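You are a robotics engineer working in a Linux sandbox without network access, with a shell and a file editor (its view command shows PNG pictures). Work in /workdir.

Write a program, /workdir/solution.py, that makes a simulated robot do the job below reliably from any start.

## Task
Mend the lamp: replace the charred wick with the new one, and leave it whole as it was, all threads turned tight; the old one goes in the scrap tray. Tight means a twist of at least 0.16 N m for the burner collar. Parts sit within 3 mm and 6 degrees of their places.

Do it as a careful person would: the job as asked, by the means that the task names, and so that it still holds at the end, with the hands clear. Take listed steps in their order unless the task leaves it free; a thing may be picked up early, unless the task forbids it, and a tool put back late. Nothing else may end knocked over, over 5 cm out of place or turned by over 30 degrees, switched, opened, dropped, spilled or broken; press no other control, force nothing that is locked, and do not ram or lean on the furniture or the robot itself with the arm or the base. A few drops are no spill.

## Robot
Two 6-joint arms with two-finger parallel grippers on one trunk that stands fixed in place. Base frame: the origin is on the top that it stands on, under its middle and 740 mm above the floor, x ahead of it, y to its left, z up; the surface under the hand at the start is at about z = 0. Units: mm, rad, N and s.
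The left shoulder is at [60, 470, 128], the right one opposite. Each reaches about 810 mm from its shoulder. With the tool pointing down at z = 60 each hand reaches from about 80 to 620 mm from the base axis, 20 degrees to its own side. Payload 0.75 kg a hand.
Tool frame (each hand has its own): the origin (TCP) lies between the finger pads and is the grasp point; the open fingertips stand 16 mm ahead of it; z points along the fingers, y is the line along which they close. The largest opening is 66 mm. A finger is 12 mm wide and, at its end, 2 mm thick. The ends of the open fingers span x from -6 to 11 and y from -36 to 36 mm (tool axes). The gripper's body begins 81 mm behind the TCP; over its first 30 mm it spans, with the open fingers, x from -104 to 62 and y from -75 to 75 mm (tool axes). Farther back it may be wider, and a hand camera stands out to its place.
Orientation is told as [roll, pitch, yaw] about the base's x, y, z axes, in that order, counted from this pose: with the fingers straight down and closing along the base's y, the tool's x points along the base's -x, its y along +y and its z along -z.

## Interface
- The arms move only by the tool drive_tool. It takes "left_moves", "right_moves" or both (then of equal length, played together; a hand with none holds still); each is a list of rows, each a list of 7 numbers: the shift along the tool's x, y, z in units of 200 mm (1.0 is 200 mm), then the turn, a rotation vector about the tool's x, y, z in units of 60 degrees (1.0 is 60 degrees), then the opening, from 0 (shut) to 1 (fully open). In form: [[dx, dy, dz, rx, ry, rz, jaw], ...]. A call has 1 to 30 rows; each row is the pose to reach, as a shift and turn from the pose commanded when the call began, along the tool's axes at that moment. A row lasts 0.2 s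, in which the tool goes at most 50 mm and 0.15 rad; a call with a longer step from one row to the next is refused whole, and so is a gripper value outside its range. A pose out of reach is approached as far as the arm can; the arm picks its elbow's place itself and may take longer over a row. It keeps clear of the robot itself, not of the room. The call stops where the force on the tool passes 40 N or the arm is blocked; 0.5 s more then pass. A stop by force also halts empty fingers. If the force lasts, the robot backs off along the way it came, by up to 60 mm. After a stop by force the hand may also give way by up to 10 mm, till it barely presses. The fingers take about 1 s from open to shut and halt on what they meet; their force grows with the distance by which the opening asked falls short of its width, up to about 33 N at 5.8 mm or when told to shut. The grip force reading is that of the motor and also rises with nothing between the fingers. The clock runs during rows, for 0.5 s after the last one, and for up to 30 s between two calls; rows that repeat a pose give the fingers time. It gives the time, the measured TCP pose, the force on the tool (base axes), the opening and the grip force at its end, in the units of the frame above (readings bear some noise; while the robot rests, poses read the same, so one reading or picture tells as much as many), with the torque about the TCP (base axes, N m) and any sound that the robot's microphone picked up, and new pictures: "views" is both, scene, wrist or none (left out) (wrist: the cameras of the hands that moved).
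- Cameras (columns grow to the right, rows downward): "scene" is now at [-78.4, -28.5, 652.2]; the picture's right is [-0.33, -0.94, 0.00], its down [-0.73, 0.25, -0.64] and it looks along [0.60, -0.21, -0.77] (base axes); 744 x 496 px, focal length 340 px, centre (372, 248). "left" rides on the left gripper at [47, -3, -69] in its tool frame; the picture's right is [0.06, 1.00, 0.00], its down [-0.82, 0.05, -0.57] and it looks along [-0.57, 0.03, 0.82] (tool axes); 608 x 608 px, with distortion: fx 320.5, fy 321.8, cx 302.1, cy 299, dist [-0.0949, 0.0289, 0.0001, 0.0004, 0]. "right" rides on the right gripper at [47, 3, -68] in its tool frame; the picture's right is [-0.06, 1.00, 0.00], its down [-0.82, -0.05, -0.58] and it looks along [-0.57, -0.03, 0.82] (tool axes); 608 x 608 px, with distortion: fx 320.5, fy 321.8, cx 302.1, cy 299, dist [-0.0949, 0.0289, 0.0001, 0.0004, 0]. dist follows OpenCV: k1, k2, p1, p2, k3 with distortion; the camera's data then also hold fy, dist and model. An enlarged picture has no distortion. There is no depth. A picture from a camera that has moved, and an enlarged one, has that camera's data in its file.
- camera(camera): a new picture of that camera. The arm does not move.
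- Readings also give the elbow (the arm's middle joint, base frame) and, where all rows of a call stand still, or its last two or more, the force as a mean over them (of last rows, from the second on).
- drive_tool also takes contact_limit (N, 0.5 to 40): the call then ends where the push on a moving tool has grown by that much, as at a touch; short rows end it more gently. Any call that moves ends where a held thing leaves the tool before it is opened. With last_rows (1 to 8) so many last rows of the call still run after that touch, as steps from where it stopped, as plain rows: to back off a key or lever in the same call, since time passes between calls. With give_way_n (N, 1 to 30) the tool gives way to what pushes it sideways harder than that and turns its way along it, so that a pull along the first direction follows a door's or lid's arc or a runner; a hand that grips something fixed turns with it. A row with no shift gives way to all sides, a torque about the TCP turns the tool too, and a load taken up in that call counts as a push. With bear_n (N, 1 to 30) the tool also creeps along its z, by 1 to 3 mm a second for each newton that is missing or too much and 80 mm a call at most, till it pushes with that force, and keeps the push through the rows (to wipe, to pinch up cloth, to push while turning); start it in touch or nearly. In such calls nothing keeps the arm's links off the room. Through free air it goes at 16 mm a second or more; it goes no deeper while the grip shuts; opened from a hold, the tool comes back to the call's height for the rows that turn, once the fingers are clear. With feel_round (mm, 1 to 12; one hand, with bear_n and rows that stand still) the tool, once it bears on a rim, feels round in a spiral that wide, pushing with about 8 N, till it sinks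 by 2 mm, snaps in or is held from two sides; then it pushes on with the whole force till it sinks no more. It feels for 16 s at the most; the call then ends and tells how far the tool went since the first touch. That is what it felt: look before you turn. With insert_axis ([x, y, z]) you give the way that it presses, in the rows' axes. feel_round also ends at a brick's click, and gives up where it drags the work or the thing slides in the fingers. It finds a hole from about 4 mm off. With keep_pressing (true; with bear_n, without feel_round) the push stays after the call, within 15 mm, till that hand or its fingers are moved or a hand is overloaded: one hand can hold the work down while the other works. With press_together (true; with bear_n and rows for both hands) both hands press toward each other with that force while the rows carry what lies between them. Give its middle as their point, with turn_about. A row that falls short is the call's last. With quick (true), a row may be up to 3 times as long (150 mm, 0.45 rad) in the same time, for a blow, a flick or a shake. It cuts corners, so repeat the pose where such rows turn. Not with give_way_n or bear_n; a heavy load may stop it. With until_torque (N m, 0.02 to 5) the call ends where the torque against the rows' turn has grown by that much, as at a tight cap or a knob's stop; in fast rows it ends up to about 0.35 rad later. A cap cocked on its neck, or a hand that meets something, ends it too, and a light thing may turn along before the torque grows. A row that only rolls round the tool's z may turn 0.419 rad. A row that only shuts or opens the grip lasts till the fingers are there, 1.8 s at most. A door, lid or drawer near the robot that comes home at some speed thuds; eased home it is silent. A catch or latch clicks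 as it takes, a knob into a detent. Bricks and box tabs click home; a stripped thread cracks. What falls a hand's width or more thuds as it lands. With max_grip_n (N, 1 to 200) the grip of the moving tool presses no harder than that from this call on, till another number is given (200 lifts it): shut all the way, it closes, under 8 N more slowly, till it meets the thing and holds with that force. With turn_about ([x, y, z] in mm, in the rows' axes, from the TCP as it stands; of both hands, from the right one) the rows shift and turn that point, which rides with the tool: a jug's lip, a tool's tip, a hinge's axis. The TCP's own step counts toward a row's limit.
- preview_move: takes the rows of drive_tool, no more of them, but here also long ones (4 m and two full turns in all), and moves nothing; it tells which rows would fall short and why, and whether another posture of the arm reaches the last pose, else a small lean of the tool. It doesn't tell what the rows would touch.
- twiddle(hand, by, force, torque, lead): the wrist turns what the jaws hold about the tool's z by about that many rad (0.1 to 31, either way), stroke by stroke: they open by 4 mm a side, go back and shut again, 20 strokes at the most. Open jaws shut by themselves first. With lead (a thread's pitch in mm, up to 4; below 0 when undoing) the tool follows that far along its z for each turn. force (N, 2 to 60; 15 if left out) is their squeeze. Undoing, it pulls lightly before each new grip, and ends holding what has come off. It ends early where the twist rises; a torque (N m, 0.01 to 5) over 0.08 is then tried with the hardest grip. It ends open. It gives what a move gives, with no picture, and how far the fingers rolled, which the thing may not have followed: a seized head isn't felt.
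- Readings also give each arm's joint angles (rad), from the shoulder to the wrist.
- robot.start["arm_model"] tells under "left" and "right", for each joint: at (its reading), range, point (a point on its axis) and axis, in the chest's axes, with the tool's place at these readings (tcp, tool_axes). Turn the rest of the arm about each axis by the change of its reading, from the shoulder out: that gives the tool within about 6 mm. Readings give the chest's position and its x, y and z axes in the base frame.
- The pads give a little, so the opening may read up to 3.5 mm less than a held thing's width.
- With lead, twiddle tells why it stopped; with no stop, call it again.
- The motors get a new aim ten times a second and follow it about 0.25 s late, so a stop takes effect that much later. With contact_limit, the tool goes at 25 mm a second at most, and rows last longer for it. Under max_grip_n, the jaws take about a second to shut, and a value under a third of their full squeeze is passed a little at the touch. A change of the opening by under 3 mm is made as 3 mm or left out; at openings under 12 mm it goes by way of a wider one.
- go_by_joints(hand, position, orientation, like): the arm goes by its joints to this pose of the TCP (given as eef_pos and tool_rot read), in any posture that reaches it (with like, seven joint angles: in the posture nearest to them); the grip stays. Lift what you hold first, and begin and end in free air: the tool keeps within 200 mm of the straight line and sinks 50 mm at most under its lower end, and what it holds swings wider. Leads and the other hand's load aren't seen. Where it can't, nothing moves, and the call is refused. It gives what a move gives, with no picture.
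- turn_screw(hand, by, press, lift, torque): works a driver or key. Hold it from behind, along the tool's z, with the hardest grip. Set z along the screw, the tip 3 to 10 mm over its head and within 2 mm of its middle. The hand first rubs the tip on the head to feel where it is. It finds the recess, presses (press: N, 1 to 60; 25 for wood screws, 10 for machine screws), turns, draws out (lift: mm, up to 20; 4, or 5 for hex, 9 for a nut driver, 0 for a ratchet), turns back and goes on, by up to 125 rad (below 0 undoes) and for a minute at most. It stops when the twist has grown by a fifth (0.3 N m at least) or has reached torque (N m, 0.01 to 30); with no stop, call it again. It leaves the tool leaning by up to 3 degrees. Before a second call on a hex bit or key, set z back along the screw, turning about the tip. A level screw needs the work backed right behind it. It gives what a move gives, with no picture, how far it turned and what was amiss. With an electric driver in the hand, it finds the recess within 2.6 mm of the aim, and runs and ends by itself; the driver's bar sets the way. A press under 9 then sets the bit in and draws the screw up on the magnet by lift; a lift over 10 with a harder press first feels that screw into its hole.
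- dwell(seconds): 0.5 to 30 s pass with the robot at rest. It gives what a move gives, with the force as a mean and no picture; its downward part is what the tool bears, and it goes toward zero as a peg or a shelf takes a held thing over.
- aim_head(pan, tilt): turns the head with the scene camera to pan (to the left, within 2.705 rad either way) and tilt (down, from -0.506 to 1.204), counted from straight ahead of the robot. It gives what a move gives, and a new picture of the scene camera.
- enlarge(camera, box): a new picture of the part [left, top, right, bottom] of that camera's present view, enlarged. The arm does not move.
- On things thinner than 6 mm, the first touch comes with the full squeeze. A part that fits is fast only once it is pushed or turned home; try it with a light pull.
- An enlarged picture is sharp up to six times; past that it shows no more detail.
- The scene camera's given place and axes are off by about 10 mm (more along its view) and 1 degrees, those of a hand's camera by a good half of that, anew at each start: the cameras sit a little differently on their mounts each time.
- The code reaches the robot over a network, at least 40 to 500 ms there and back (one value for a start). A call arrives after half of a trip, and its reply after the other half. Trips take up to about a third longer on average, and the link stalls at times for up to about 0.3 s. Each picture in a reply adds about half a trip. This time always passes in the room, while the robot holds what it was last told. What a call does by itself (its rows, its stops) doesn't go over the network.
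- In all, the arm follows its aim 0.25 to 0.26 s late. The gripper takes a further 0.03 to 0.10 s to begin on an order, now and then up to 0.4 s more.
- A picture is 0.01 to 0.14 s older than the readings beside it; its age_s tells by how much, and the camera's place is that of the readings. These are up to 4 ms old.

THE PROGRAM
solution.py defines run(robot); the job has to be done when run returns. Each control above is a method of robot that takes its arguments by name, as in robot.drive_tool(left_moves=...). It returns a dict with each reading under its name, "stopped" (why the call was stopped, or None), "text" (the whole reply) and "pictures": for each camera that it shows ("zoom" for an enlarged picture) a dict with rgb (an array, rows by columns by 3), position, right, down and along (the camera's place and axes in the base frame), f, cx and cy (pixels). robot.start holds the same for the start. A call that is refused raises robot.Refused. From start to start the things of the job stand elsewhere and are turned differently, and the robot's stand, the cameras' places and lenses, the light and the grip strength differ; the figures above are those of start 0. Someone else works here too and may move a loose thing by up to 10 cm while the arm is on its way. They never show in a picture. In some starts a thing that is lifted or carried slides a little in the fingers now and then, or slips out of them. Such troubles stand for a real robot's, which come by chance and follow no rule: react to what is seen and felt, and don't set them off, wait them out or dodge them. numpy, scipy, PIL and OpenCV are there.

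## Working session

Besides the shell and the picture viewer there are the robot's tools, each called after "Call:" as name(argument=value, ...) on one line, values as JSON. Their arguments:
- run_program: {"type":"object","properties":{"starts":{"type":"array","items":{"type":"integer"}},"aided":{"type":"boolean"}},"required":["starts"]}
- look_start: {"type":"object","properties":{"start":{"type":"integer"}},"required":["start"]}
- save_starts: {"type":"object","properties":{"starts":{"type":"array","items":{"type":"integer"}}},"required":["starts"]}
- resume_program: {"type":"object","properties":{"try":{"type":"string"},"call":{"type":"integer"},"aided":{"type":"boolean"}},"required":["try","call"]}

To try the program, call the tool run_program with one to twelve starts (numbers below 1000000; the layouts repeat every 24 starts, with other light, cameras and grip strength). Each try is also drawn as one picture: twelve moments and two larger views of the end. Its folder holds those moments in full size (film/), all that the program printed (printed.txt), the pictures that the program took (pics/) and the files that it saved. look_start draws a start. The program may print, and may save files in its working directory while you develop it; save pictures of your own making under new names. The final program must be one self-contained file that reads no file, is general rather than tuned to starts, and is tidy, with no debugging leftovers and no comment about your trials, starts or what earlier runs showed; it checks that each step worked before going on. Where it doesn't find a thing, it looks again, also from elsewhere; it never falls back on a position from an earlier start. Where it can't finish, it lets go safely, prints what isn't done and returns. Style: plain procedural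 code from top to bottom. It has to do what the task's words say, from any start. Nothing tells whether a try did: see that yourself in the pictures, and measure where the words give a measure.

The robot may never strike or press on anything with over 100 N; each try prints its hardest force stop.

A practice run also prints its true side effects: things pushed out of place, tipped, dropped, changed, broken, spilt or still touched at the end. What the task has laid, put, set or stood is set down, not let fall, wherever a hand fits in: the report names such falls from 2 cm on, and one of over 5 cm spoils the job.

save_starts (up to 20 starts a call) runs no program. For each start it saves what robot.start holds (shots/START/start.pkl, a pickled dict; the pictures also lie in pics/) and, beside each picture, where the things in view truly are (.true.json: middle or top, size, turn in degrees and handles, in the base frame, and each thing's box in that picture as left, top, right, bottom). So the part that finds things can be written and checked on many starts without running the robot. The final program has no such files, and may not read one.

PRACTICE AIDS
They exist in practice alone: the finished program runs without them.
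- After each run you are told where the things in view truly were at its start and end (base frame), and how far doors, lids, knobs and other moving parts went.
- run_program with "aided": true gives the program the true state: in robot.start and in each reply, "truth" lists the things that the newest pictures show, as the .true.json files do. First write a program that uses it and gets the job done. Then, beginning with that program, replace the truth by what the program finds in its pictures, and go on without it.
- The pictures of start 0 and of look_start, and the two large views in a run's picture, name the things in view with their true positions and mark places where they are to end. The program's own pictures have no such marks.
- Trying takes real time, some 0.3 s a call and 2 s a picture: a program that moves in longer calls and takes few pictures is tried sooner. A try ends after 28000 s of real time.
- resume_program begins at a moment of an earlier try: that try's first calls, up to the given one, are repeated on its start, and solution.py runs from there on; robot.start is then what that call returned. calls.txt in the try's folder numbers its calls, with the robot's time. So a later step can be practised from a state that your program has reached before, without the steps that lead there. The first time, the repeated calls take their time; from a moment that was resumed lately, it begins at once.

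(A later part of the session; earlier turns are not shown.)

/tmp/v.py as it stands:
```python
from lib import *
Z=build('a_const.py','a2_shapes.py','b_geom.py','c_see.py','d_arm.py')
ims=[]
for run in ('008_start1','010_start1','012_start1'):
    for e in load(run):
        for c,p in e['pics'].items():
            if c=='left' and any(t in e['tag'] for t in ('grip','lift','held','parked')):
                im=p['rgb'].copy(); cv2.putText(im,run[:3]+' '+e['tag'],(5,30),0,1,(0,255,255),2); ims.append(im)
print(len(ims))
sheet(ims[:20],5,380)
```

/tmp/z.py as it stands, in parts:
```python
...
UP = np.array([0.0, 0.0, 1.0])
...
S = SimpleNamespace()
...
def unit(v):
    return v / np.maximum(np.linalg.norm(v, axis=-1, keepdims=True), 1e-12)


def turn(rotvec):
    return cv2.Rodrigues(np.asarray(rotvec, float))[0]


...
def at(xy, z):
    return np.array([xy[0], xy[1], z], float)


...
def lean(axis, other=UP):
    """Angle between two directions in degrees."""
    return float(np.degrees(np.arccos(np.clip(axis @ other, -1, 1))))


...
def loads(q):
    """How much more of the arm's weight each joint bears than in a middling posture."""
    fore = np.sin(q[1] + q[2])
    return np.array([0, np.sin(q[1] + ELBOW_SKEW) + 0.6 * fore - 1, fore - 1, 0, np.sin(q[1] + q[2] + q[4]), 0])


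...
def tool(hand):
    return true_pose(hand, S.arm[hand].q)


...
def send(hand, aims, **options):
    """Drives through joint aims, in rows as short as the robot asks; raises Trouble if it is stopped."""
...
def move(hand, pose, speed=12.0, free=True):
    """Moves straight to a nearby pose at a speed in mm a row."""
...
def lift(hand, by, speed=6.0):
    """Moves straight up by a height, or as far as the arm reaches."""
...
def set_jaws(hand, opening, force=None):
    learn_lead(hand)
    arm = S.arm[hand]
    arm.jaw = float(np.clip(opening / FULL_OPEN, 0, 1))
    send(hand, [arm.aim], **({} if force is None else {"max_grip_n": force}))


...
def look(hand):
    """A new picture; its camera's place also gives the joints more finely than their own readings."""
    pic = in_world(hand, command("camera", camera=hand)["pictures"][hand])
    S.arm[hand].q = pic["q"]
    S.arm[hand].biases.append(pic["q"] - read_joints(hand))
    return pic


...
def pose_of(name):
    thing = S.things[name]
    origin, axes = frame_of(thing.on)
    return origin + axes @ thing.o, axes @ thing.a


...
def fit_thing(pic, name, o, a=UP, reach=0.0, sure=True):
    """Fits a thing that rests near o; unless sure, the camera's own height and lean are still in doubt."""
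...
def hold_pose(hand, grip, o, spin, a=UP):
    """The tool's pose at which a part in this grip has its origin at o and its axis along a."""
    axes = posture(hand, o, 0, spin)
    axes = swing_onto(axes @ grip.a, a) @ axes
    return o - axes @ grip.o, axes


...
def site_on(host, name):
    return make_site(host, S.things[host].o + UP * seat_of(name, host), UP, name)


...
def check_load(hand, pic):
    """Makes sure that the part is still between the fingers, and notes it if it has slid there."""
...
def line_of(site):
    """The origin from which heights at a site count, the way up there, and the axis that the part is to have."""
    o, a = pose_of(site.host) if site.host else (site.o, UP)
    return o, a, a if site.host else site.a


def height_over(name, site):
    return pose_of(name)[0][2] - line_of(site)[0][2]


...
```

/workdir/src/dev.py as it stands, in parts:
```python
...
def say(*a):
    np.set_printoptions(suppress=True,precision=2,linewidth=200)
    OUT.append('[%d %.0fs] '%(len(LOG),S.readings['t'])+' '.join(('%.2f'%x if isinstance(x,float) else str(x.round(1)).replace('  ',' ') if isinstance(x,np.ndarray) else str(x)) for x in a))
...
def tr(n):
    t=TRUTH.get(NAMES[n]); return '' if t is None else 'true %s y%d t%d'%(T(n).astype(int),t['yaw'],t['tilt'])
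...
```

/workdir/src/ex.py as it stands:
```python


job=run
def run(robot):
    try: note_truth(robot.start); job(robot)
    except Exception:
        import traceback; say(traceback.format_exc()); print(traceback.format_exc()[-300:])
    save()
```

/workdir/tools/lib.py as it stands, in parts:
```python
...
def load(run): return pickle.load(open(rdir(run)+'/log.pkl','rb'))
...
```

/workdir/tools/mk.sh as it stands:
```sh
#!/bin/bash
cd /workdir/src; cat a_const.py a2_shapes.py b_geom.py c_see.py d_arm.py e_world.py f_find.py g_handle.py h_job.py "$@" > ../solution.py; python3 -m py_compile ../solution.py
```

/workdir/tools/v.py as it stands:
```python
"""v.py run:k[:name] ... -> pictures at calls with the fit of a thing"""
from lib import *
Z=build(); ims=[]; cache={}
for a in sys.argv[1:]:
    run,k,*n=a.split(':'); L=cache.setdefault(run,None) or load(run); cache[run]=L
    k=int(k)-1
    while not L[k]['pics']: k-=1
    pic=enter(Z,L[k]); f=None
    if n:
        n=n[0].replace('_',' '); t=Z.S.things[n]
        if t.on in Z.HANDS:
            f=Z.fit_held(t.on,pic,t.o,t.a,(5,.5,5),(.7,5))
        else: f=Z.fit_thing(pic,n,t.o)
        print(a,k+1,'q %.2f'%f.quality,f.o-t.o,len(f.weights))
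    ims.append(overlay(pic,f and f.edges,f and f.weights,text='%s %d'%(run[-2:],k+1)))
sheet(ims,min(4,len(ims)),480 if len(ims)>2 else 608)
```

```bash
cd /workdir; cat > tools/rep.sh <<'EOF'
#!/bin/bash
# rep.sh RUN : the notable lines of a run
for d in /workdir/runs/$1*; do echo "== $(basename $d) rims $(grep -c RIM $d/say.txt) slid $(grep -c SLID $d/say.txt)"; grep -E "TROUBLE|STOPPED|SOUND|RIM|sees|Error|${2:-XXXX}" $d/say.txt | grep -v "TROUBLE the .* arm was stopped" | sed -e 's/drive_tool stopped in//' -e 's/; the commanded pose is now the measured one//' | cut -c1-190 | head -${3:-24}; done
EOF
chmod +x tools/rep.sh; tools/rep.sh 021 "TIGHT|pull|SLID"
```

```text
== 021_start36 rims 0 slid 7
[38 71s] load chimney q 0.35/0.40 [ 1.2 0.1 -0.4] 0.7 SLID w 41.00 [362.4 499.7  3. ] true [349 517   0] y-59 t1
[40 74s] load chimney q 0.34/0.35 [ 3.4 -0.1 -1.6] 2.0 SLID w 41.00 [364.9 500.1  3.1] true [350 517   0] y-59 t1
[94 176s] head sees block 0.75 [418.2 249.5  0. ] 0.01 -150.78 true [400 270   0] y-90 t0
[99 187s] head sees block 0.77 [418.2 249.5  0. ] 0.01 -154.01 true [400 270   0] y-90 t0
[112 206s] load spreader q 0.63/0.74 [-0.9 -0.  0.9] 0.8 SLID w 27.60 [413. 253.2 20.7] true [400 270  18] y-96 t1
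[230 372s] pull 0.00 true [207 104   0] y-132 t0 [219.6 85. 114.4] F [ 2.7 -5.7 0.1] Tz 0.00 spin 107.2 lag -1 w 53.40 16.50
[240 388s] STOPPED  row 4 (left hand): the held thing left the tool
[251 408s] head sees collar 0.46 [244.3 244.5 32. ] 113.45 39.10 true [208  87  90] y-121 t0
[255 423s] hand sees collar [260.6 257.8 22.9] left 0.41 [251. 264.3 27.2] 123.04 -27.81 true [208  87  90] y-121 t0
[273 454s] pull 89.38 true [208  87   0] y-118 t0 [219.2 69.3 110.9] F [ 0.5 -1.5 -4.8] Tz 0.04 spin 107.5 lag 4 w 53.60 16.30
[292 482s] pull 96.35 true [208  87   0] y-118 t0 [221.2 68.5 115.6] F [ 2.1 -7.2 0.3] Tz 0.02 spin 107.5 lag 2 w 53.00 16.50
[307 508s] load collar q 0.74/0.77 [-0.5 -0.1 -1.3] 0.5 SLID w 52.80 [101. 179.1 -0.9] true [ 88 198   0] y85 t0
[392 657s] TROUBLE the new wick bears on something 4 mm above its place
[418 700s] head sees new wick 0.69 [ 161.2 -101.2  0.1] 0.51 79.53 true [150 -82   0] y-43 t0
[420 714s] hand sees new wick [ 161.3 -100.9  27.6] left 0.70 [ 164.8 -100.8  -0.9] 0.47 -136.26 true [150 -82   0] y-43 t0
[508 849s] load collar q 0.72/0.70 [ 1.2 0.2 -0.8] 0.4 SLID w 51.90 [221.4 67.8 89.4] true [208  87  90] y-174 t0
[620 1002s] TIGHT 0.13 [13. 16. 33. 34. 32. 32. 35. 37. 56.] true [208  87  85] y166 t0 true [208  87   0] y-118 t0
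[644 1040s] load spreader q 0.64/0.59 [ 0.8 -0.1 -0.9] 1.1 SLID w 27.60 [220.4 69.1 145.8] true [208  88 146] y-133 t0
[658 1058s] load spreader q 0.60/0.64 [ 1.9 0. -0.6] 2.8 SLID w 27.60 [221.2 68.3 123.8] true [208  87 123] y-133 t2
== 021_start37 rims 3 slid 12
[33 65s] load chimney q 0.35/0.42 [ 1.4 0.1 -0.5] 0.4 SLID w 41.20 [332.4 63. 179. ] true [330  61 178] y-60 t0
[35 70s] load chimney q 0.39/0.35 [-1.5 -0.  0.5] 0.5 SLID w 41.20 [ 99.4 160.1 69.5] true [ 97 158  70] y-86 t1
[43 82s] load chimney q 0.43/0.39 [ 1.4 -0. -0.5] 0.9 SLID w 41.20 [100.2 158.4  0.1] true [ 97 158   0] y-86 t0
[92 172s] load spreader q 0.61/0.75 [-0.1 -0.1 0.7] 2.4 SLID w 27.40 [333.4 64.9 156.4] true [331  62 156] y-60 t1
[95 178s] load spreader q 0.58/0.61 [-1.2 0.1 1.3] 1.0 SLID w 27.40 [407.2 223.3 43. ] true [404 221  41] y-39 t4
[101 186s] load spreader q 0.65/0.58 [ 1.7 -0.2 -1.5] 1.8 SLID w 27.40 [404.4 222.6 22.1] true [399 221  21] y-39 t3
[101 186s] RIM spreader 24.00 0
[104 191s] load spreader q 0.55/0.65 [-1.4 0.1 1.2] 1.5 SLID w 27.40 [404.6 223.3 29.6] true [401 221  27] y-39 t5
[112 201s] load spreader q 0.65/0.55 [ 1.3 -0.2 -1.2] 1.4 SLID w 27.40 [402.5 222.6 21.2] true [398 221  20] y-40 t3
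[238 381s] pull 93.37 true [331  61   0] y-60 t0 [333.5 63.7 112.1] F [ 0.8 -1.2 -1.8] Tz 0.01 spin 108.9 lag 5 w 53.30 16.20
[364 607s] load collar q 0.71/0.68 [ 3.2 0.3 -0.8] 19.1 SLID w 53.10 [335.  63.8 125.2] true [334  58 114] y54 t19
[364 607s] RIM collar 127 0
[369 616s] load collar q 0.69/0.71 [ 2.5 -0.2 -2.9] 15.4 SLID w 51.90 [335.1 62.9 125.4] true [334  59 118] y48 t15
[369 616s] RIM collar 127 0
[497 798s] TIGHT 0.10 [24. 34. 33. 37. 33. 47. 57.] true [331  61  85] y48 t0 true [331  61   0] y-60 t0
[535 856s] load spreader q 0.62/0.65 [ 1.3 -0.1 -1.1] 1.5 SLID w 27.40 [335.2 62.3 122.9] true [332  61 123] y-60 t0
[607 967s] load chimney q 0.32/0.44 [ 1.3 -0.3 -0.3] 0.6 SLID w 41.20 [334.8 63.1 178. ] true [332  62 177] y-60 t0
== 021_start38 rims 0 slid 2
[41 89s] load chimney q 0.35/0.46 [ 1.4 0. -0.6] 0.9 SLID w 40.80 [361.8 480.1  2. ] true [359 478   0] y-37 t1
[43 93s] load chimney q 0.38/0.35 [ 2.9 -0.1 -1.1] 1.7 SLID w 40.80 [363. 480.  2.] true [360 477   0] y-37 t1
[103 221s] head sees block 0.73 [357.2 225.7  0. ] 0.01 -150.98 true [350 220   0] y-90 t0
[108 234s] head sees block 0.73 [357.2 225.7  0. ] 0.01 -149.87 true [350 220   0] y-90 t0
[113 246s] head sees block 0.72 [357.2 225.7  0. ] 0.01 -150.15 true [350 220   0] y-90 t0
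[118 259s] head sees block 0.74 [357.2 225.7  0. ] 0.01 -150.77 true [350 220   0] y-90 t0
[123 272s] head sees block 0.72 [357.1 225.7  0. ] 0.01 -149.66 true [350 220   0] y-90 t0
[123 272s] TROUBLE the block keeps moving
[125 274s] TROUBLE no hand can carry the spreader to the table
[127 276s] TROUBLE no hand can carry the spreader to the table
[129 278s] TROUBLE no hand can carry the spreader to the table
[131 281s] TROUBLE no hand can carry the spreader to the table
[133 283s] TROUBLE no hand can carry the spreader to the table
[135 286s] TROUBLE no hand can carry the spreader to the table
[137 288s] TROUBLE no hand can carry the spreader to the table
[139 290s] TROUBLE no hand can carry the spreader to the table
[141 292s] TROUBLE no hand can carry the spreader to the table
[143 295s] TROUBLE no hand can carry the spreader to the table
[145 297s] TROUBLE no hand can carry the spreader to the table
== 021_start39 rims 1 slid 5
[36 66s] load chimney q 0.36/0.45 [ 1.5 -0. -0.6] 0.5 SLID w 41.10 [358.3 54.3 179.9] true [362  54 179] y-77 t0
[98 182s] load spreader q 0.69/0.73 [-0.8 0.1 1. ] 0.4 SLID w 27.40 [396.8 270.6 44.4] true [399 270  43] y-54 t0
[244 379s] pull 93.45 true [362  55   0] y-77 t0 [358.  55.9 113.3] F [ 4.1 -3.9 -1. ] Tz 0.01 spin 113.1 lag -2 w 53.60 16.00
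[259 406s] load collar q 0.67/0.74 [ 0.6 0. -2.5] 0.5 SLID w 53.60 [241.1 299.  -1.1] true [242 298   0] y51 t0
[327 523s] RIM new wick 141 0
[398 624s] load collar q 0.71/0.65 [1.2 0. 0.3] 0.3 SLID w 52.90 [358.8 54.4 90.7] true [362  55  90] y45 t0
[532 808s] TIGHT 0.20 [10. 17. 22. 23. 22. 22. 20. 27. 27. 30. 31. 35. 34. 35. 33. 35. 41. 52.] true [362  55  85] y-13 t0 true [362  55   0] y-77 t0
[566 858s] load spreader q 0.63/0.61 [ 1.2 0.1 -1.4] 0.9 SLID w 27.40 [358.4 55.1 124.4] true [362  55 124] y-77 t0
== 021_start40 rims 2 slid 8
[95 170s] load spreader q 0.66/0.74 [-1.5 0.1 1. ] 2.0 SLID w 27.50 [400.6 286.  45.9] true [397 268  43] y-38 t2
[97 172s] load spreader q 0.62/0.66 [0.6 0. 0.6] 3.1 SLID w 27.50 [402.6 287.2 33.2] true [398 269  32] y-38 t1
[101 177s] load spreader q 0.62/0.62 [ 0.9 -0.1 -0.8] 1.3 SLID w 27.50 [403.8 289.  19.9] true [398 271  19] y-38 t3
[109 186s] load spreader q 0.60/0.62 [ 1.2 0. -0.4] 2.2 SLID w 27.50 [405.9 286.9  7.5] true [400 269   6] y-37 t3
[219 329s] pull 93.25 true [259 101   0] y-70 t0 [261.8 118.8 112.8] F [ 1.8 -2.9 -2.1] Tz 0.03 spin 110.2 lag 5 w 53.00 16.00
[352 537s] load collar q 0.64/0.61 [-0.3 0.2 -0.1] 2.5 SLID w 53.00 [262. 118. 125.9] true [258 102 123] y51 t3
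[352 537s] RIM collar 127 0
[365 553s] load collar q 0.70/0.64 [ 3.6 0.1 -1.5] 19.3 SLID w 52.00 [262.4 117.2 125.2] true [260  96 115] y45 t19
[365 553s] RIM collar 127 0
[510 742s] TIGHT 0.15 [14. 17. 16. 18. 24. 29. 28. 30. 32. 32. 31. 32. 48. 54.] true [259 101  85] y-13 t0 true [259 101   0] y-70 t0
[588 849s] load gallery q 0.63/0.71 [-1.3 0.  0.2] 4.8 SLID w 57.60 [262.9 117.6 111.1] true [259 100 111] y-69 t0
[649 932s] load chimney q 0.37/0.23 [ 1.1 0.1 -0.5] 0.7 SLID w 40.60 [264.2 116.7 103.7] true [260 101 103] y-70 t0
== 021_start41 rims 2 slid 11
[90 200s] load spreader q 0.58/0.71 [-0.3 -0.  1. ] 2.5 SLID w 27.60 [388.9 150. 159.1] true [390 144 158] y-92 t1
[93 206s] load spreader q 0.65/0.58 [-1.6 0.1 0.6] 4.5 SLID w 27.60 [406.5 277.6 45.2] true [407 272  43] y-107 t4
[225 433s] pull 93.96 true [390 143   0] y-92 t0 [389.4 148.4 114. ] F [ 3.6 -3.8 -1.1] Tz -0.02 spin 111.5 lag 1 w 52.80 15.70
[341 673s] load new wick q 0.69/0.68 [ 1.1 -0. -0.7] 1.1 SLID w 23.70 [390.2 148.6 84.8] true [390 143  85] y-15 t0
[367 723s] load collar q 0.69/0.65 [ 2. -0.2 -0.2] 10.8 SLID w 51.90 [390. 148.6 125.6] true [392 142 118] y30 t10
[367 723s] RIM collar 127 0
[376 740s] load collar q 0.69/0.69 [-1.3 0.2 -0.4] 7.9 SLID w 51.90 [389.9 148.6 124.7] true [388 144 119] y30 t8
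[378 744s] load collar q 0.60/0.69 [-1.6 -0.1 -3.7] 12.4 SLID w 51.90 [390.2 148.3 120.8] true [388 145 116] y31 t13
[378 744s] TROUBLE the collar sticks on its way down
[403 796s] head sees collar 0.58 [281.4  0.2  0.2] 0.02 -87.16 true [279  -5   0] y10 t0
[405 805s] hand sees collar [281.4  0.2 23.2] left 0.62 [280.7 -0.5 -0.7] 0.24 -127.41 true [279  -5   0] y10 t0
[427 847s] load collar q 0.70/0.64 [ 0.8 -0.1 -0.6] 3.0 SLID w 51.90 [390.3 148.6 125.8] true [391 143 124] y30 t3
[427 847s] RIM collar 127 0
[577 1108s] TIGHT 0.16 [23. 30. 30. 35. 33. 3. 10. 4. 3. 15. 25. 36. 32. 41. 52.] true [389 144  85] y-28 t0 true [389 144   0] y-93 t0
[603 1157s] load spreader q 0.55/0.59 [ 1.  0.1 -0.7] 1.6 SLID w 27.60 [389.9 148.9 138.3] true [390 144 138] y-91 t1
[607 1163s] load spreader q 0.63/0.55 [ 2. -0.1 -0.4] 3.7 SLID w 27.60 [390.7 148. 129.7] true [390 143 128] y-92 t3
[611 1170s] load spreader q 0.59/0.63 [ 1. -0. -0.2] 2.0 SLID w 27.60 [389.8 148.2 125.1] true [389 143 124] y-91 t2
[727 1381s] load chimney q 0.33/0.26 [ 1.2 -0.2 -0.6] 0.7 SLID w 40.20 [390.7 148.2 103.9] true [390 143 103] y-91 t0
```

```bash
cd /workdir; sed -n '/^\[220 /,/^\[295 /p' runs/021_start36/say.txt | grep -v miss | cut -c1-180 | head -48; cd tools; python3 v.py 021_start38:101:block 021_start36:92:block 021_start36:230:lamp 021_start36:392:new_wick
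```

```text
[220 357s] roll 40 0.03 [219.9 87. 107.7] F [ 0.3 -1.1 -0.3] Tz -0.03 spin -32.2 lag -11 w 51.90 17.00
[221 358s] roll 40 0.11 [219.7 86.5 108.2] F [-0.7 1.5 -0.3] Tz -0.11 spin -72.5 lag -6 w 51.90 16.50
[222 360s] roll 40 0.02 [219.9 87. 108.2] F [-0.2 0.2 -0.2] Tz -0.02 spin -112.6 lag -4 w 51.90 16.50
[227 368s] find left lamp 0.58 [-0.2 0. -0.2] [220.3 86.4  0.2] 0.70 true [207 104   0] y-132 t0
[227 368s] on host collar 0.73 [-0.1 -0.1 89.7] lean 0.14 true [207 104  90] y-124 t0
[230 372s] find left lamp None None None None true [207 104   0] y-132 t0
[230 372s] pull 0.00 true [207 104   0] y-132 t0 [219.6 85. 114.4] F [ 2.7 -5.7 0.1] Tz 0.00 spin 107.2 lag -1 w 53.40 16.50
[232 376s] roll 4 0.01 [219.4 85.9 110.1] F [ 1.1 -3.  1.5] Tz -0.01 spin 103.4 lag -5 w 52.60 15.50
[233 377s] roll 4 0.02 [220.1 86.2 110.1] F [-0.6 1.9 -1.2] Tz -0.02 spin 99.2 lag -1 w 52.60 15.20
[234 378s] roll 4 -0.00 [219.3 86.1 109.9] F [ 2.4 -3.1 2.1] Tz 0.00 spin 95.3 lag -2 w 52.60 15.20
[235 379s] roll 4 0.09 [220.3 86.7 109.3] F [-0.3 2. -0.5] Tz -0.09 spin 91.8 lag -11 w 52.40 14.90
[236 380s] roll 4 0.14 [219.6 86.4 109.3] F [ 0.2 0.6 -1.3] Tz -0.14 spin 87.9 lag -13 w 52.10 14.10
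[237 382s] roll 40 0.39 [219.5 85.8 109.9] F [ 0.4 2.2 -1.9] Tz -0.39 spin 49.4 lag -39 w 53.20 16.30
[238 384s] roll 40 0.13 [214.1 89.3 108.7] F [-5.1 8.6 0.8] Tz -0.13 spin 8.4 lag -22 w 48.60 16.50
[239 386s] roll 40 0.04 [200.8 85. 108.7] F [-7.3 5.7 -0.4] Tz -0.04 spin -32.6 lag -4 w 39.50 9.70
[240 388s] STOPPED drive_tool stopped in row 4 (left hand): the held thing left the tool; the commanded pose is now the measured one
[240 388s] TROUBLE the left arm was stopped: stopped in row 4 (left hand): the held thing left the tool; the commanded pose is now the measured one
[245 400s] find left lamp 0.70 [ 1.5 -17.5 -0.3] [221.8 68.9 -0.1] 0.37 true [208  87   0] y-118 t0
[245 400s] on host collar 0.77 [ 0.1 -0.1 89.1] lean 0.27 true [208  87  90] y-121 t0
[245 400s] on host collar 0.77 [ 0.1 -0.2 89. ] lean 0.28 true [208  87  90] y-121 t0
[251 408s] head sees collar 0.46 [244.3 244.5 32. ] 113.45 39.10 true [208  87  90] y-121 t0
[253 420s] view left (200, 150, 10, 0) 0.70 [ 0.1 -0.  0.4] 0.41
[255 423s] hand sees collar [260.6 257.8 22.9] left 0.41 [251. 264.3 27.2] 123.04 -27.81 true [208  87  90] y-121 t0
[255 423s] PLAN collar None left 0 None [100. 180. -0.] 0
[258 434s] find left lamp 0.70 [-0.5 0.2 0.4] [221.3 69.1  0.3] 0.31 true [208  87   0] y-118 t0
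[260 437s] find left lamp 0.66 [0.5 0.5 0.2] [221.8 69.5  0.5] 0.39 true [208  87   0] y-118 t0
[262 440s] find left lamp 0.66 [-0.2 -0.1 0.2] [221.5 69.4  0.7] 0.38 true [208  87   0] y-118 t0
[264 442s] find left lamp 0.65 [-0.1 -0.1 -0. ] [221.4 69.3  0.7] 0.37 true [208  87   0] y-118 t0
[268 448s] find left lamp 0.66 [-0.2 0.2 -0.3] [221.2 69.5  0.4] 0.61 true [208  87   0] y-118 t0
[270 450s] find left lamp 0.66 [ 0.2 -0.2 0.3] [221.4 69.4  0.6] 0.61 true [208  87   0] y-118 t0
[270 450s] on host collar 0.76 [-0.  0. 89.5] lean 0.05 true [208  87  90] y-121 t0
[273 454s] find left lamp 0.67 [-0.1 -0.2 -0.2] [221.3 69.2  0.4] 0.56 true [208  87   0] y-118 t0
[273 454s] on host collar 0.73 [-0.1 -0. 89.4] lean 0.02 true [208  87  90] y-121 t0
[273 454s] pull 89.38 true [208  87   0] y-118 t0 [219.2 69.3 110.9] F [ 0.5 -1.5 -4.8] Tz 0.04 spin 107.5 lag 4 w 53.60 16.30
[275 458s] roll 4 0.08 [219.8 69.5 110.8] F [-0.1 0.5 -0.8] Tz -0.08 spin 104.3 lag -12 w 53.60 17.00
[276 459s] roll 4 0.07 [219.5 69.4 110.8] F [-2.  3.9 -0.7] Tz -0.07 spin 100.1 lag -7 w 53.60 16.60
[277 460s] roll 4 0.04 [219.4 69.4 110.8] F [-0.3 0.3 -0.2] Tz -0.04 spin 96.0 lag -6 w 53.60 16.80
[278 461s] roll 4 0.04 [219.5 69.4 110.8] F [-1.  0.7 0.1] Tz -0.04 spin 92.5 lag -16 w 53.60 17.10
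[279 462s] roll 4 0.06 [219.5 69.2 110.8] F [ 1.2 -2.8 0.1] Tz -0.06 spin 88.4 lag -12 w 53.60 16.50
[280 464s] roll 40 0.04 [219.6 69. 112. ] F [-1.3 1.1 1.2] Tz -0.04 spin 48.1 lag -8 w 53.60 16.60
[281 466s] roll 40 -0.01 [220.6 68.7 112.3] F [-1.2 2.4 -1.7] Tz 0.01 spin 8.0 lag -6 w 53.60 16.00
[282 467s] roll 40 0.03 [221.3 69.2 112. ] F [ 0.4 1.9 -0.7] Tz -0.03 spin -32.1 lag -5 w 53.60 16.50
[283 469s] roll 40 0.03 [221.5 69.9 112. ] F [-0.1 2.5 0.4] Tz -0.03 spin -72.0 lag -7 w 53.60 16.60
[284 471s] roll 40 0.05 [221.3 70.4 111.1] F [-1.8 6. -0.9] Tz -0.05 spin -111.8 lag -10 w 53.60 16.30
[289 478s] find left lamp 0.62 [-0.2 0. -0.1] [221.1 69.2  0.4] 0.66 true [208  87   0] y-118 t0
[289 478s] on host collar 0.74 [-0.2 -0.2 89.7] lean 0.14 true [207  87  90] y97 t0
[292 482s] find left lamp 0.46 [ 0.1 0.2 -0.1] [221.1 69.4  0.2] 0.70 true [208  87   0] y-118 t0
[292 482s] on host collar 0.77 [ 0.9 -0.5 96.4] lean 0.38 true [208  87  96] y98 t0
021_start38:101:block 100 q 0.09 [0.85 1.18 0.  ] 24
021_start36:92:block 91 q 0.35 [-2.82  2.01  0.07] 24
021_start36:230:lamp 230 q 0.37 [-0.6   0.09  0.64] 565
021_start36:392:new_wick 391 q 0.74 [ 0.73 -0.04 -0.25] 183
```

View /workdir/view/a.png

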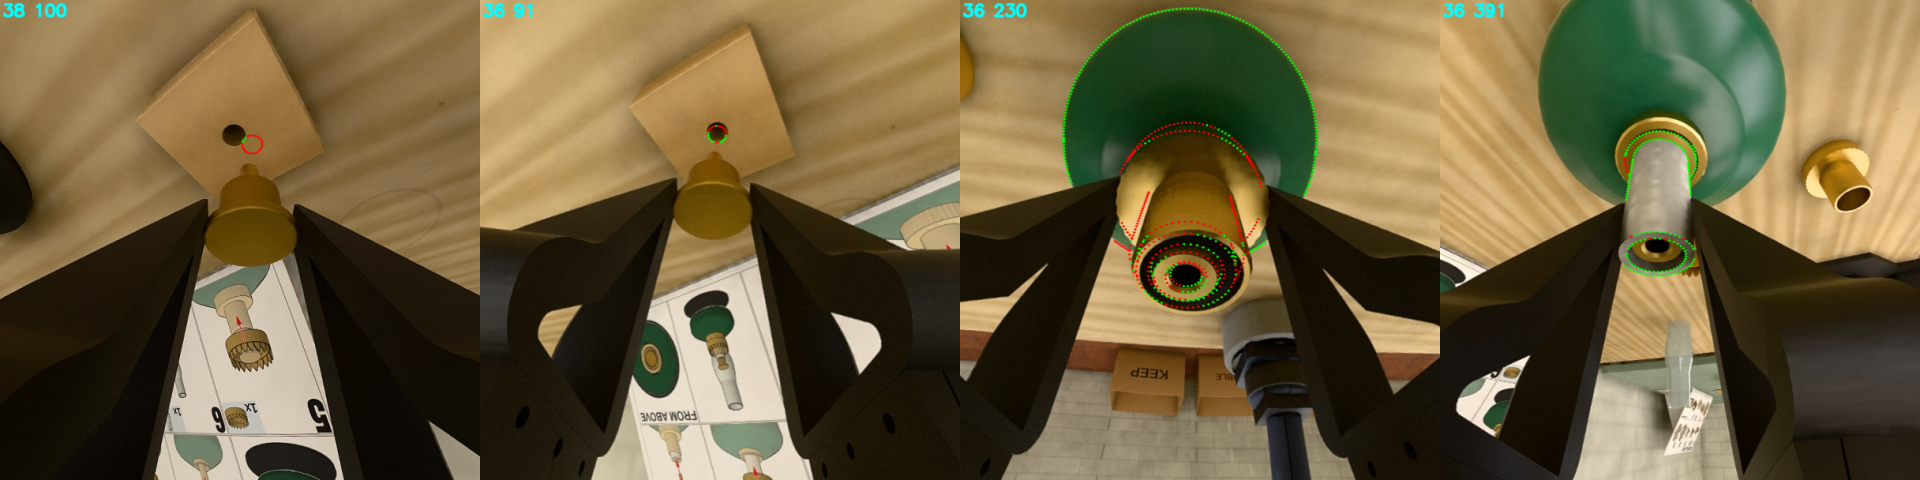

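```bash
cd /workdir; show(){ sed -n "/^\[$2 /,/^\[$3 /p" runs/021_start$1/say.txt | grep -E "steer|load|RIM|took|host" | sed -e 's/ F \[.*//' | cut -c1-130; }; show 36 379 392 | grep -v host | tail -12; echo; grep -E "took collar|PUT new wick|on host new" runs/021_start{37,40,41}/say.txt | cut -c14-170; for s in 37 40 41; do echo $s;  grep -E "(steer|RIM) collar" runs/021_start$s/say.txt | grep -E " (131.5|122.5|127)" | sed -e 's/ F \[/ F[/' -e 's/Tz.*//' | cut -c1-110 | head -14; done
```

```text
[381 642s] load new wick q 0.78/0.72 [ 0.5 -0. -0.2] 0.6  w 24.10 [220.4 68.2 117.7] true [207  87 118] y-45 t1
[381 642s] steer new wick 120.63 miss [-0.4 -0. -3.8] [219.9 68.3 168.5]
[383 645s] load new wick q 0.74/0.72 [ 0.9 -0.1 -0.3] 1.1  w 24.10 [221.  69.5 105.8] true [208  88 106] y-45 t1
[383 645s] steer new wick 107.81 miss [-0.1 1.3 -2.1] [220.5 69.5 156.6]
[385 648s] load new wick q 0.70/0.72 [ 1. -0.1 -0.4] 1.3  w 24.10 [220.7 68.4 92.2] true [207  87  92] y-45 t1
[385 648s] steer new wick 95.00 miss [-0.3 0.2 -2.9] [220.3 68.5 143. ]
[387 650s] load new wick q 0.77/0.72 [ 1. -0.1 -0.4] 1.3  w 24.10 [220.5 68.4 86.9] true [207  87  87] y-45 t1
[387 650s] steer new wick 90 miss [-0.4 0.4 -3.3] [220.2 68.4 137.7]
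[389 652s] load new wick q 0.77/0.72 [ 0.6 -0.1 -0.3] 0.8  w 24.10 [220.4 68.  85.4] true [207  87  85] y-45 t0
[389 652s] steer new wick 87 miss [-0.5 -0.3 -1.8] [220.  67.9 136.3]
[391 655s] load new wick q 0.74/0.72 [ 0.7 -0. -0.3] 1.0  w 24.10 [221.5 68.3 89.2] true [208  87  89] y-45 t0
[391 655s] steer new wick 85 miss [0.4 0.4 3.7] [221.  68.1 140. ]

t37/say.txt:[239 381s] took collar w 53.30 [ 0.1 0. 18.1] tight [-0.3 0.1 -0.1] 0.3 q 0.77 loose [-0.3 0.1 -0.1] 0.3 q 0.77 0.77 true [331  61  94] y-51 t0
t37/say.txt:[337 558s] on host new wick 0.71 [ 0.4 0.6 84.6] lean 0.07 true [332  62  85] y-117 t0
t37/say.txt:[337 558s] PUT new wick lamp true [332  62  85] y-117 t0 true [331  61   0] y-60 t0
t37/say.txt:[347 578s] took collar w 53.30 [-0.1 -0. 19.3] tight [ 0.5 0. -0.2] 0.1 q 0.68 loose [ 0.5 0. -0.2] 0.1 q 0.68 0.68 true [497 357   0] y101 t0
t40/say.txt:[220 329s] took collar w 53.00 [-0.2 0. 18.7] tight [-0.1 0.1 0. ] 0.1 q 0.71 loose [-0.1 0.1 0. ] 0.1 q 0.71 0.71 true [259 101  93] y-58 t0
t40/say.txt:[324 499s] on host new wick 0.75 [-0.6 0.2 85.3] lean 0.58 true [258 101  85] y-24 t0
t40/say.txt:[324 499s] PUT new wick lamp true [258 101  85] y-24 t0 true [259 101   0] y-70 t0
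t40/say.txt:[333 511s] took collar w 53.10 [ 2.5 0. 18.4] tight [-0.2 0.  0.3] 0.2 q 0.61 loose [-0.2 0.  0.3] 0.2 q 0.61 0.61 true [156 -59   0] y33 t0
t41/say.txt:[226 433s] took collar w 52.80 [ 0.2 -0. 18.9] tight [ 0.1 -0.1 -0.1] 0.6 q 0.75 loose [ 0.1 -0.1 -0.1] 0.7 q 0.75 0.75 true [390 143  95] y-85 t
t41/say.txt:[345 680s] on host new wick 0.73 [-0.8 0.3 85.7] lean 0.59 true [390 143  85] y-14 t0
t41/say.txt:[345 680s] PUT new wick lamp true [390 143  85] y-14 t0 true [390 143   0] y-92 t0
t41/say.txt:[354 698s] took collar w 52.50 [ 1.2 0. 18.9] tight [ 0.1 0. -0.1] 0.1 q 0.65 loose [ 0.1 0. -0.1] 0.1 q 0.65 0.65 true [319 -25   0] y8 t0
t41/say.txt:[414 822s] took collar w 51.90 [ 0.3 -0. 18.6] tight [-0.1 0.1 -0. ] 0.1 q 0.63 loose [-0.1 0.1 -0. ] 0.1 q 0.64 0.64 true [280  -5   0] y10 t0
37
[358 599s] steer collar 131.50 miss [ 0. -0.9 -0.7] [334.8 62. 150.5] F[ 4.3 -6.9 0.9] 
[360 601s] steer collar 131.50 miss [-0. -0.9 -0.7] [334.9 62.2 150.5] F[ 1.7 -3.6 -0.1] 
[362 604s] steer collar 131.50 miss [-0.2 0.5 -0.8] [335.3 63.2 150.4] F[-1.2 1.8 -4.1] 
[364 607s] steer collar 122.50 miss [-1.6 3.3 3. ] [335.3 63.4 144.3] F[-2.5 3.7 -1.4] 
[364 607s] RIM collar 127 0
[367 613s] steer collar 131.50 miss [ 0.4 -0. -1.6] [334.1 65.8 149.1] F[ 2.3 -3.4 -1.4] 
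[369 616s] steer collar 122.50 miss [-1.8 2.  4. ] [333.9 65.3 143.8] F[ 3.2 -2. -0.5] 
[369 616s] RIM collar 127 0
[372 622s] steer collar 131.50 miss [ 0.6 -0.1 -1.1] [333.  68.1 147.7] F[ 0.7 0.2 -1.2] 
[374 626s] steer collar 122.50 miss [-0.4 -0.4 0.5] [331.5 67.7 140.2] F[-0.1 -0.9 -1.8] 
40
[344 528s] steer collar 131.50 miss [-0.8 0. -2.1] [262.3 116.7 148.9] F[ 0.2 -1.1 -2.8] 
[346 530s] steer collar 131.50 miss [-1.1 -0.1 0.1] [262.9 116.3 151.3] F[ 2.8 -4.2 -1. ] 
[348 532s] steer collar 131.50 miss [ 1.2 -0.1 0.7] [264.5 116.3 151.6] F[ 0. -1.4 -0.5] 
[350 534s] steer collar 131.50 miss [-0.5 0.4 -0.5] [262.6 117. 150.6] F[-0.8 0.7 -2.4] 
[352 537s] steer collar 122.50 miss [ 0.2 -0.3 2.6] [263. 116.2 144.7] F[ 0.7 -1.8 0.1] 
[352 537s] RIM collar 127 0
[355 541s] steer collar 131.50 miss [-0.5 1.1 0.1] [263.1 116.5 151.1] F[-0.8 0.3 -1.5] 
[357 544s] steer collar 131.50 miss [-0.9 0.1 0.1] [263.8 115.5 151.1] F[ 0.5 -1.9 -0.7] 
[359 546s] steer collar 131.50 miss [ 0.7 -1.1 0.6] [264.6 114.9 151.5] F[-0.2 -1.8 -1.5] 
[361 548s] steer collar 131.50 miss [1. 1. 0.] [264.5 116.4 151. ] F[ 1.8 -3. -1.1] 
[363 550s] steer collar 131.50 miss [ 0.4 -0.4 0.1] [264.3 115.5 151.1] F[ 0.3 -1.6 -1.8] 
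[365 553s] steer collar 122.50 miss [-2.  2.3 3.3] [263.5 114.8 143.8] F[ 0.6 -0.1 -1.2] 
[365 553s] RIM collar 127 0
[368 559s] steer collar 131.50 miss [-1.  0.1 -1.1] [261.8 118.9 149.1] F[ 0.8 -1.9 -1.7] 
41
[365 720s] steer collar 131.50 miss [-0.4 0.3 0.6] [390.9 148.5 151.5] F[ 2.4 -3.2 0.6] 
[367 723s] steer collar 122.50 miss [-1.6 0.8 2.5] [390.9 147.8 144.4] F[ 1.2 -0.5 0.9] 
[367 723s] RIM collar 127 0
[370 730s] steer collar 131.50 miss [ 1.4 0.3 -0.7] [390.6 149.7 150.5] F[ 5.3 -4.4 -0.1] 
[372 733s] steer collar 131.50 miss [-0.1 -1. -0.4] [389.1 148.4 150.7] F[-0.7 1. -2.8] 
[374 736s] steer collar 131.50 miss [ 0.1 -0.2 -0.4] [389.2 149. 150.8] F[ 3.7 -3.1 -0.6] 
[376 740s] steer collar 122.50 miss [ 1.3 -1.2 2. ] [389.4 148.7 143.6] F[ 3.8 -4.2 0.4] 
[425 844s] steer collar 131.50 miss [0.5 0.2 0.6] [390.6 149.1 151.3] F[-0.7 1.4 -2.7] 
[427 847s] steer collar 122.50 miss [-0.6 0.1 3.2] [390.4 148.4 144.3] F[ 1.7 -1.  2.4] 
[427 847s] RIM collar 127 0
[430 853s] steer collar 131.50 miss [ 1.3 0.6 -0.8] [391.1 149.4 149.2] F[ 3.8 -4.5 0.6] 
[432 856s] steer collar 131.50 miss [-1.1 0.9 -0.2] [389. 149.7 149.8] F[-4.3 5.1 -4.5] 
[434 859s] steer collar 131.50 miss [-0.5 -1.2 0.4] [389.2 147.9 150.4] F[-0.1 -1. -1.8] 
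[436 862s] steer collar 131.50 miss [-0.4 0.6 -0.3] [389.6 149.4 149.9] F[-0.8 1.2 -1.7] 
```

```bash
cd /workdir/tools; cat > state.py <<'EOF'
"""state.py RUN K -> src/resume.py: restore(robot) gives the program's state after call K"""
from lib import *
import base64,zlib
L=load(sys.argv[1]); k=int(sys.argv[2]); st=L[k]['S']
for t in st['things'].values():
    if hasattr(t,'seen'): t.seen=types.SimpleNamespace(o=t.seen.o,a=t.seen.a,quality=t.seen.quality)
for a in st['arm'].values():
    if a.lesson is not None and len(a.lesson)!=3: a.lesson=None
blob=base64.b64encode(zlib.compress(pickle.dumps((st,L[k-1]['state'],L[k-1]['truth'])))).decode()
open('/workdir/src/resume.py','w').write(f'''
def restore(robot):
    import base64,zlib
    st,rd,tr_=pickle.loads(zlib.decompress(base64.b64decode({blob!r})))
    vars(S).update(st); S.robot=robot; S.readings=rd; TRUTH.update(tr_); S.scene=None
''')
print(L[k-1]['name'],L[k-1]['chain'],'| next',L[k]['name'],L[k]['chain'],{n:(t.on,t.o.round(1)) for n,t in st['things'].items() if t.on})
EOF
grep -n "steer collar 137" ../runs/021_start37/say.txt | cut -c1-80; sed -n '356,357p' ../runs/021_start37/calls.txt | cut -c1-100; python3 state.py 021_start37 356
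cat > ../src/x4.py <<'EOF'
def job(robot):
    restore(robot); hand,name='left','collar'; site=site_on('lamp',name); th=S.things[name]; rng=np.random.default_rng(0)
    set_jaws(hand,0,33); check_load(hand,look(hand))
    off=np.array([0.33,0.5,0])
    def go(h,shift,speed,free=False,tilt=0):
        o,up,a=line_of(site); x=unit(at(tool(hand)[1][:,0],0)); a=turn(np.radians(tilt)*np.cross(UP,x))@a
        pv=14*up-14*a
        move(hand,hold_pose(hand,th,o+up*h+off+shift*x+pv,0,a),speed,free); return see(h,shift)
    def see(h,shift):
        pic=look(hand); fit=fit_thing(pic,'lamp',S.things['lamp'].o); S.things['lamp'].o,S.things['lamp'].a=fit.o,fit.a; check_load(hand,pic)
        o,up,a=line_of(site); x=unit(at(tool(hand)[1][:,0],0)); c,ca=pose_of(name); d=c+14*ca-14*up-(o+up*h+off+shift*x)
        return np.array([d@x,d@np.cross(UP,x),d[2]])
    for k in range(30):
        mode='ABC'[k%3]; tilt=5 if mode=='C' else 0; sh=1.0 if mode=='C' else 0
        for attempt in range(4):
            m=go(130,sh,5,True,tilt)
            if np.linalg.norm(m[:2])<0.6+0.15*attempt and abs(m[2])<2: break
        out=[m]; res='fail'; before=999
        for h in (126,124,122.5):
            m=go(h,sh,2.5,tilt=tilt); out.append(m+[0,0,h-126])
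            if h+m[2]<124.2: res='direct'; break
            if m[2]>1.4 and h+m[2]<127: break
        if res=='fail' and mode!='A':
            arm=S.arm[hand]
            if mode=='C':
                m=go(123.5,-1.5,1.5,tilt=tilt); out.append(m+[-1.5,0,-2.5])
                if 123.5+m[2]<124.2: res='hook'
            if res=='fail':
                e=np.eye(6)[5]*(0.25 if mode=='B' else 0.1)
                send(hand,[arm.aim+e,arm.aim+e,arm.aim-e,arm.aim-e,arm.aim+e,arm.aim-e,arm.aim,arm.aim]); m=see(126,0); out.append(m)
                if m[2]>-1.8: m=go(123,0,2,tilt=0)+[0,0,-3]; out.append(m)
                if m[2]<-1.8: res='wiggle'
        say('RES',mode,res,*out,'pivot %.1f'%lean(th.a,-UP),tr('new wick'),S.things['lamp'].o)
        lift(hand,max(2,131-height_over(name,site)),3); check_load(hand,look(hand))
EOF
./mk.sh dev.py ex.py resume.py x4.py
```

```text
317:[356 596s] steer collar 137.00 miss [-1.5 0.2 -0.6] [333.4 63.5 155.9] F [-3
356 596.5 s camera
357 598.9 s drive_tool
camera look<steer<descend<put<bring | next drive_tool send<follow<move<steer<thread<put<bring {'old wick': ('tray', array([ 276.7, -282.8,    4.9])), 'collar': ('left', array([ 0.4,  0. , 19.1])), 'spreader': ('block', array([0., 0., 6.])), 'new wick': ('lamp', array([ 0.,  0., 85.]))}
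```

Call:
resume_program(try="021_start37", call=356, aided=true)

```text
start 37: the program ran to its end; ended at 1057 s after 348 calls; force stops 0; side effects: lamp collar is still touched; picture: runs/022_start37/film.png
truly, at the start (base frame, mm): oil lamp base middle [331.0, 61.0, 71.0], turned -60.0 degrees; new wick middle [332.0, -71.0, 28.0], turned -104.0 degrees; flame spreader middle [331.0, 61.0, 142.0], turned -60.0 degrees; chimney gallery middle [331.0, 61.0, 111.0], turned -60.0 degrees; glass chimney middle [331.0, 61.0, 178.0], turned -60.0 degrees; burner collar middle [331.0, 61.0, 108.0], turned -60.0 degrees; charred wick middle [331.0, 61.0, 113.0], turned -60.0 degrees; scrap tray top [267.0, -285.0, 4.0], turned -54.0 degrees; spreader block middle [400.0, 220.0, 12.0], turned -90.0 degrees; scrap tray middle [267.0, -285.0, 15.0], turned -54.0 degrees; lamp leaflet middle [604.0, -20.0, 133.0], turned -84.0 degrees
truly, at the end (base frame, mm): oil lamp base middle [331.0, 61.0, 71.0], turned -60.0 degrees; new wick middle [331.0, 62.0, 113.0], turned -132.0 degrees; flame spreader middle [400.0, 220.0, 25.0], turned -38.0 degrees; chimney gallery middle [358.0, 378.0, 12.0], turned -20.0 degrees; glass chimney middle [98.0, 159.0, 75.0], turned -86.0 degrees; burner collar middle [331.0, 63.0, 153.0], turned 52.0 degrees; charred wick middle [278.0, -284.0, 32.0], turned -51.0 degrees; scrap tray top [267.0, -285.0, 4.0], turned -54.0 degrees; spreader block middle [400.0, 220.0, 12.0], turned -90.0 degrees; lamp leaflet middle [604.0, -20.0, 133.0], turned -84.0 degrees; scrap tray middle [267.0, -285.0, 15.0], turned -54.0 degrees
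```

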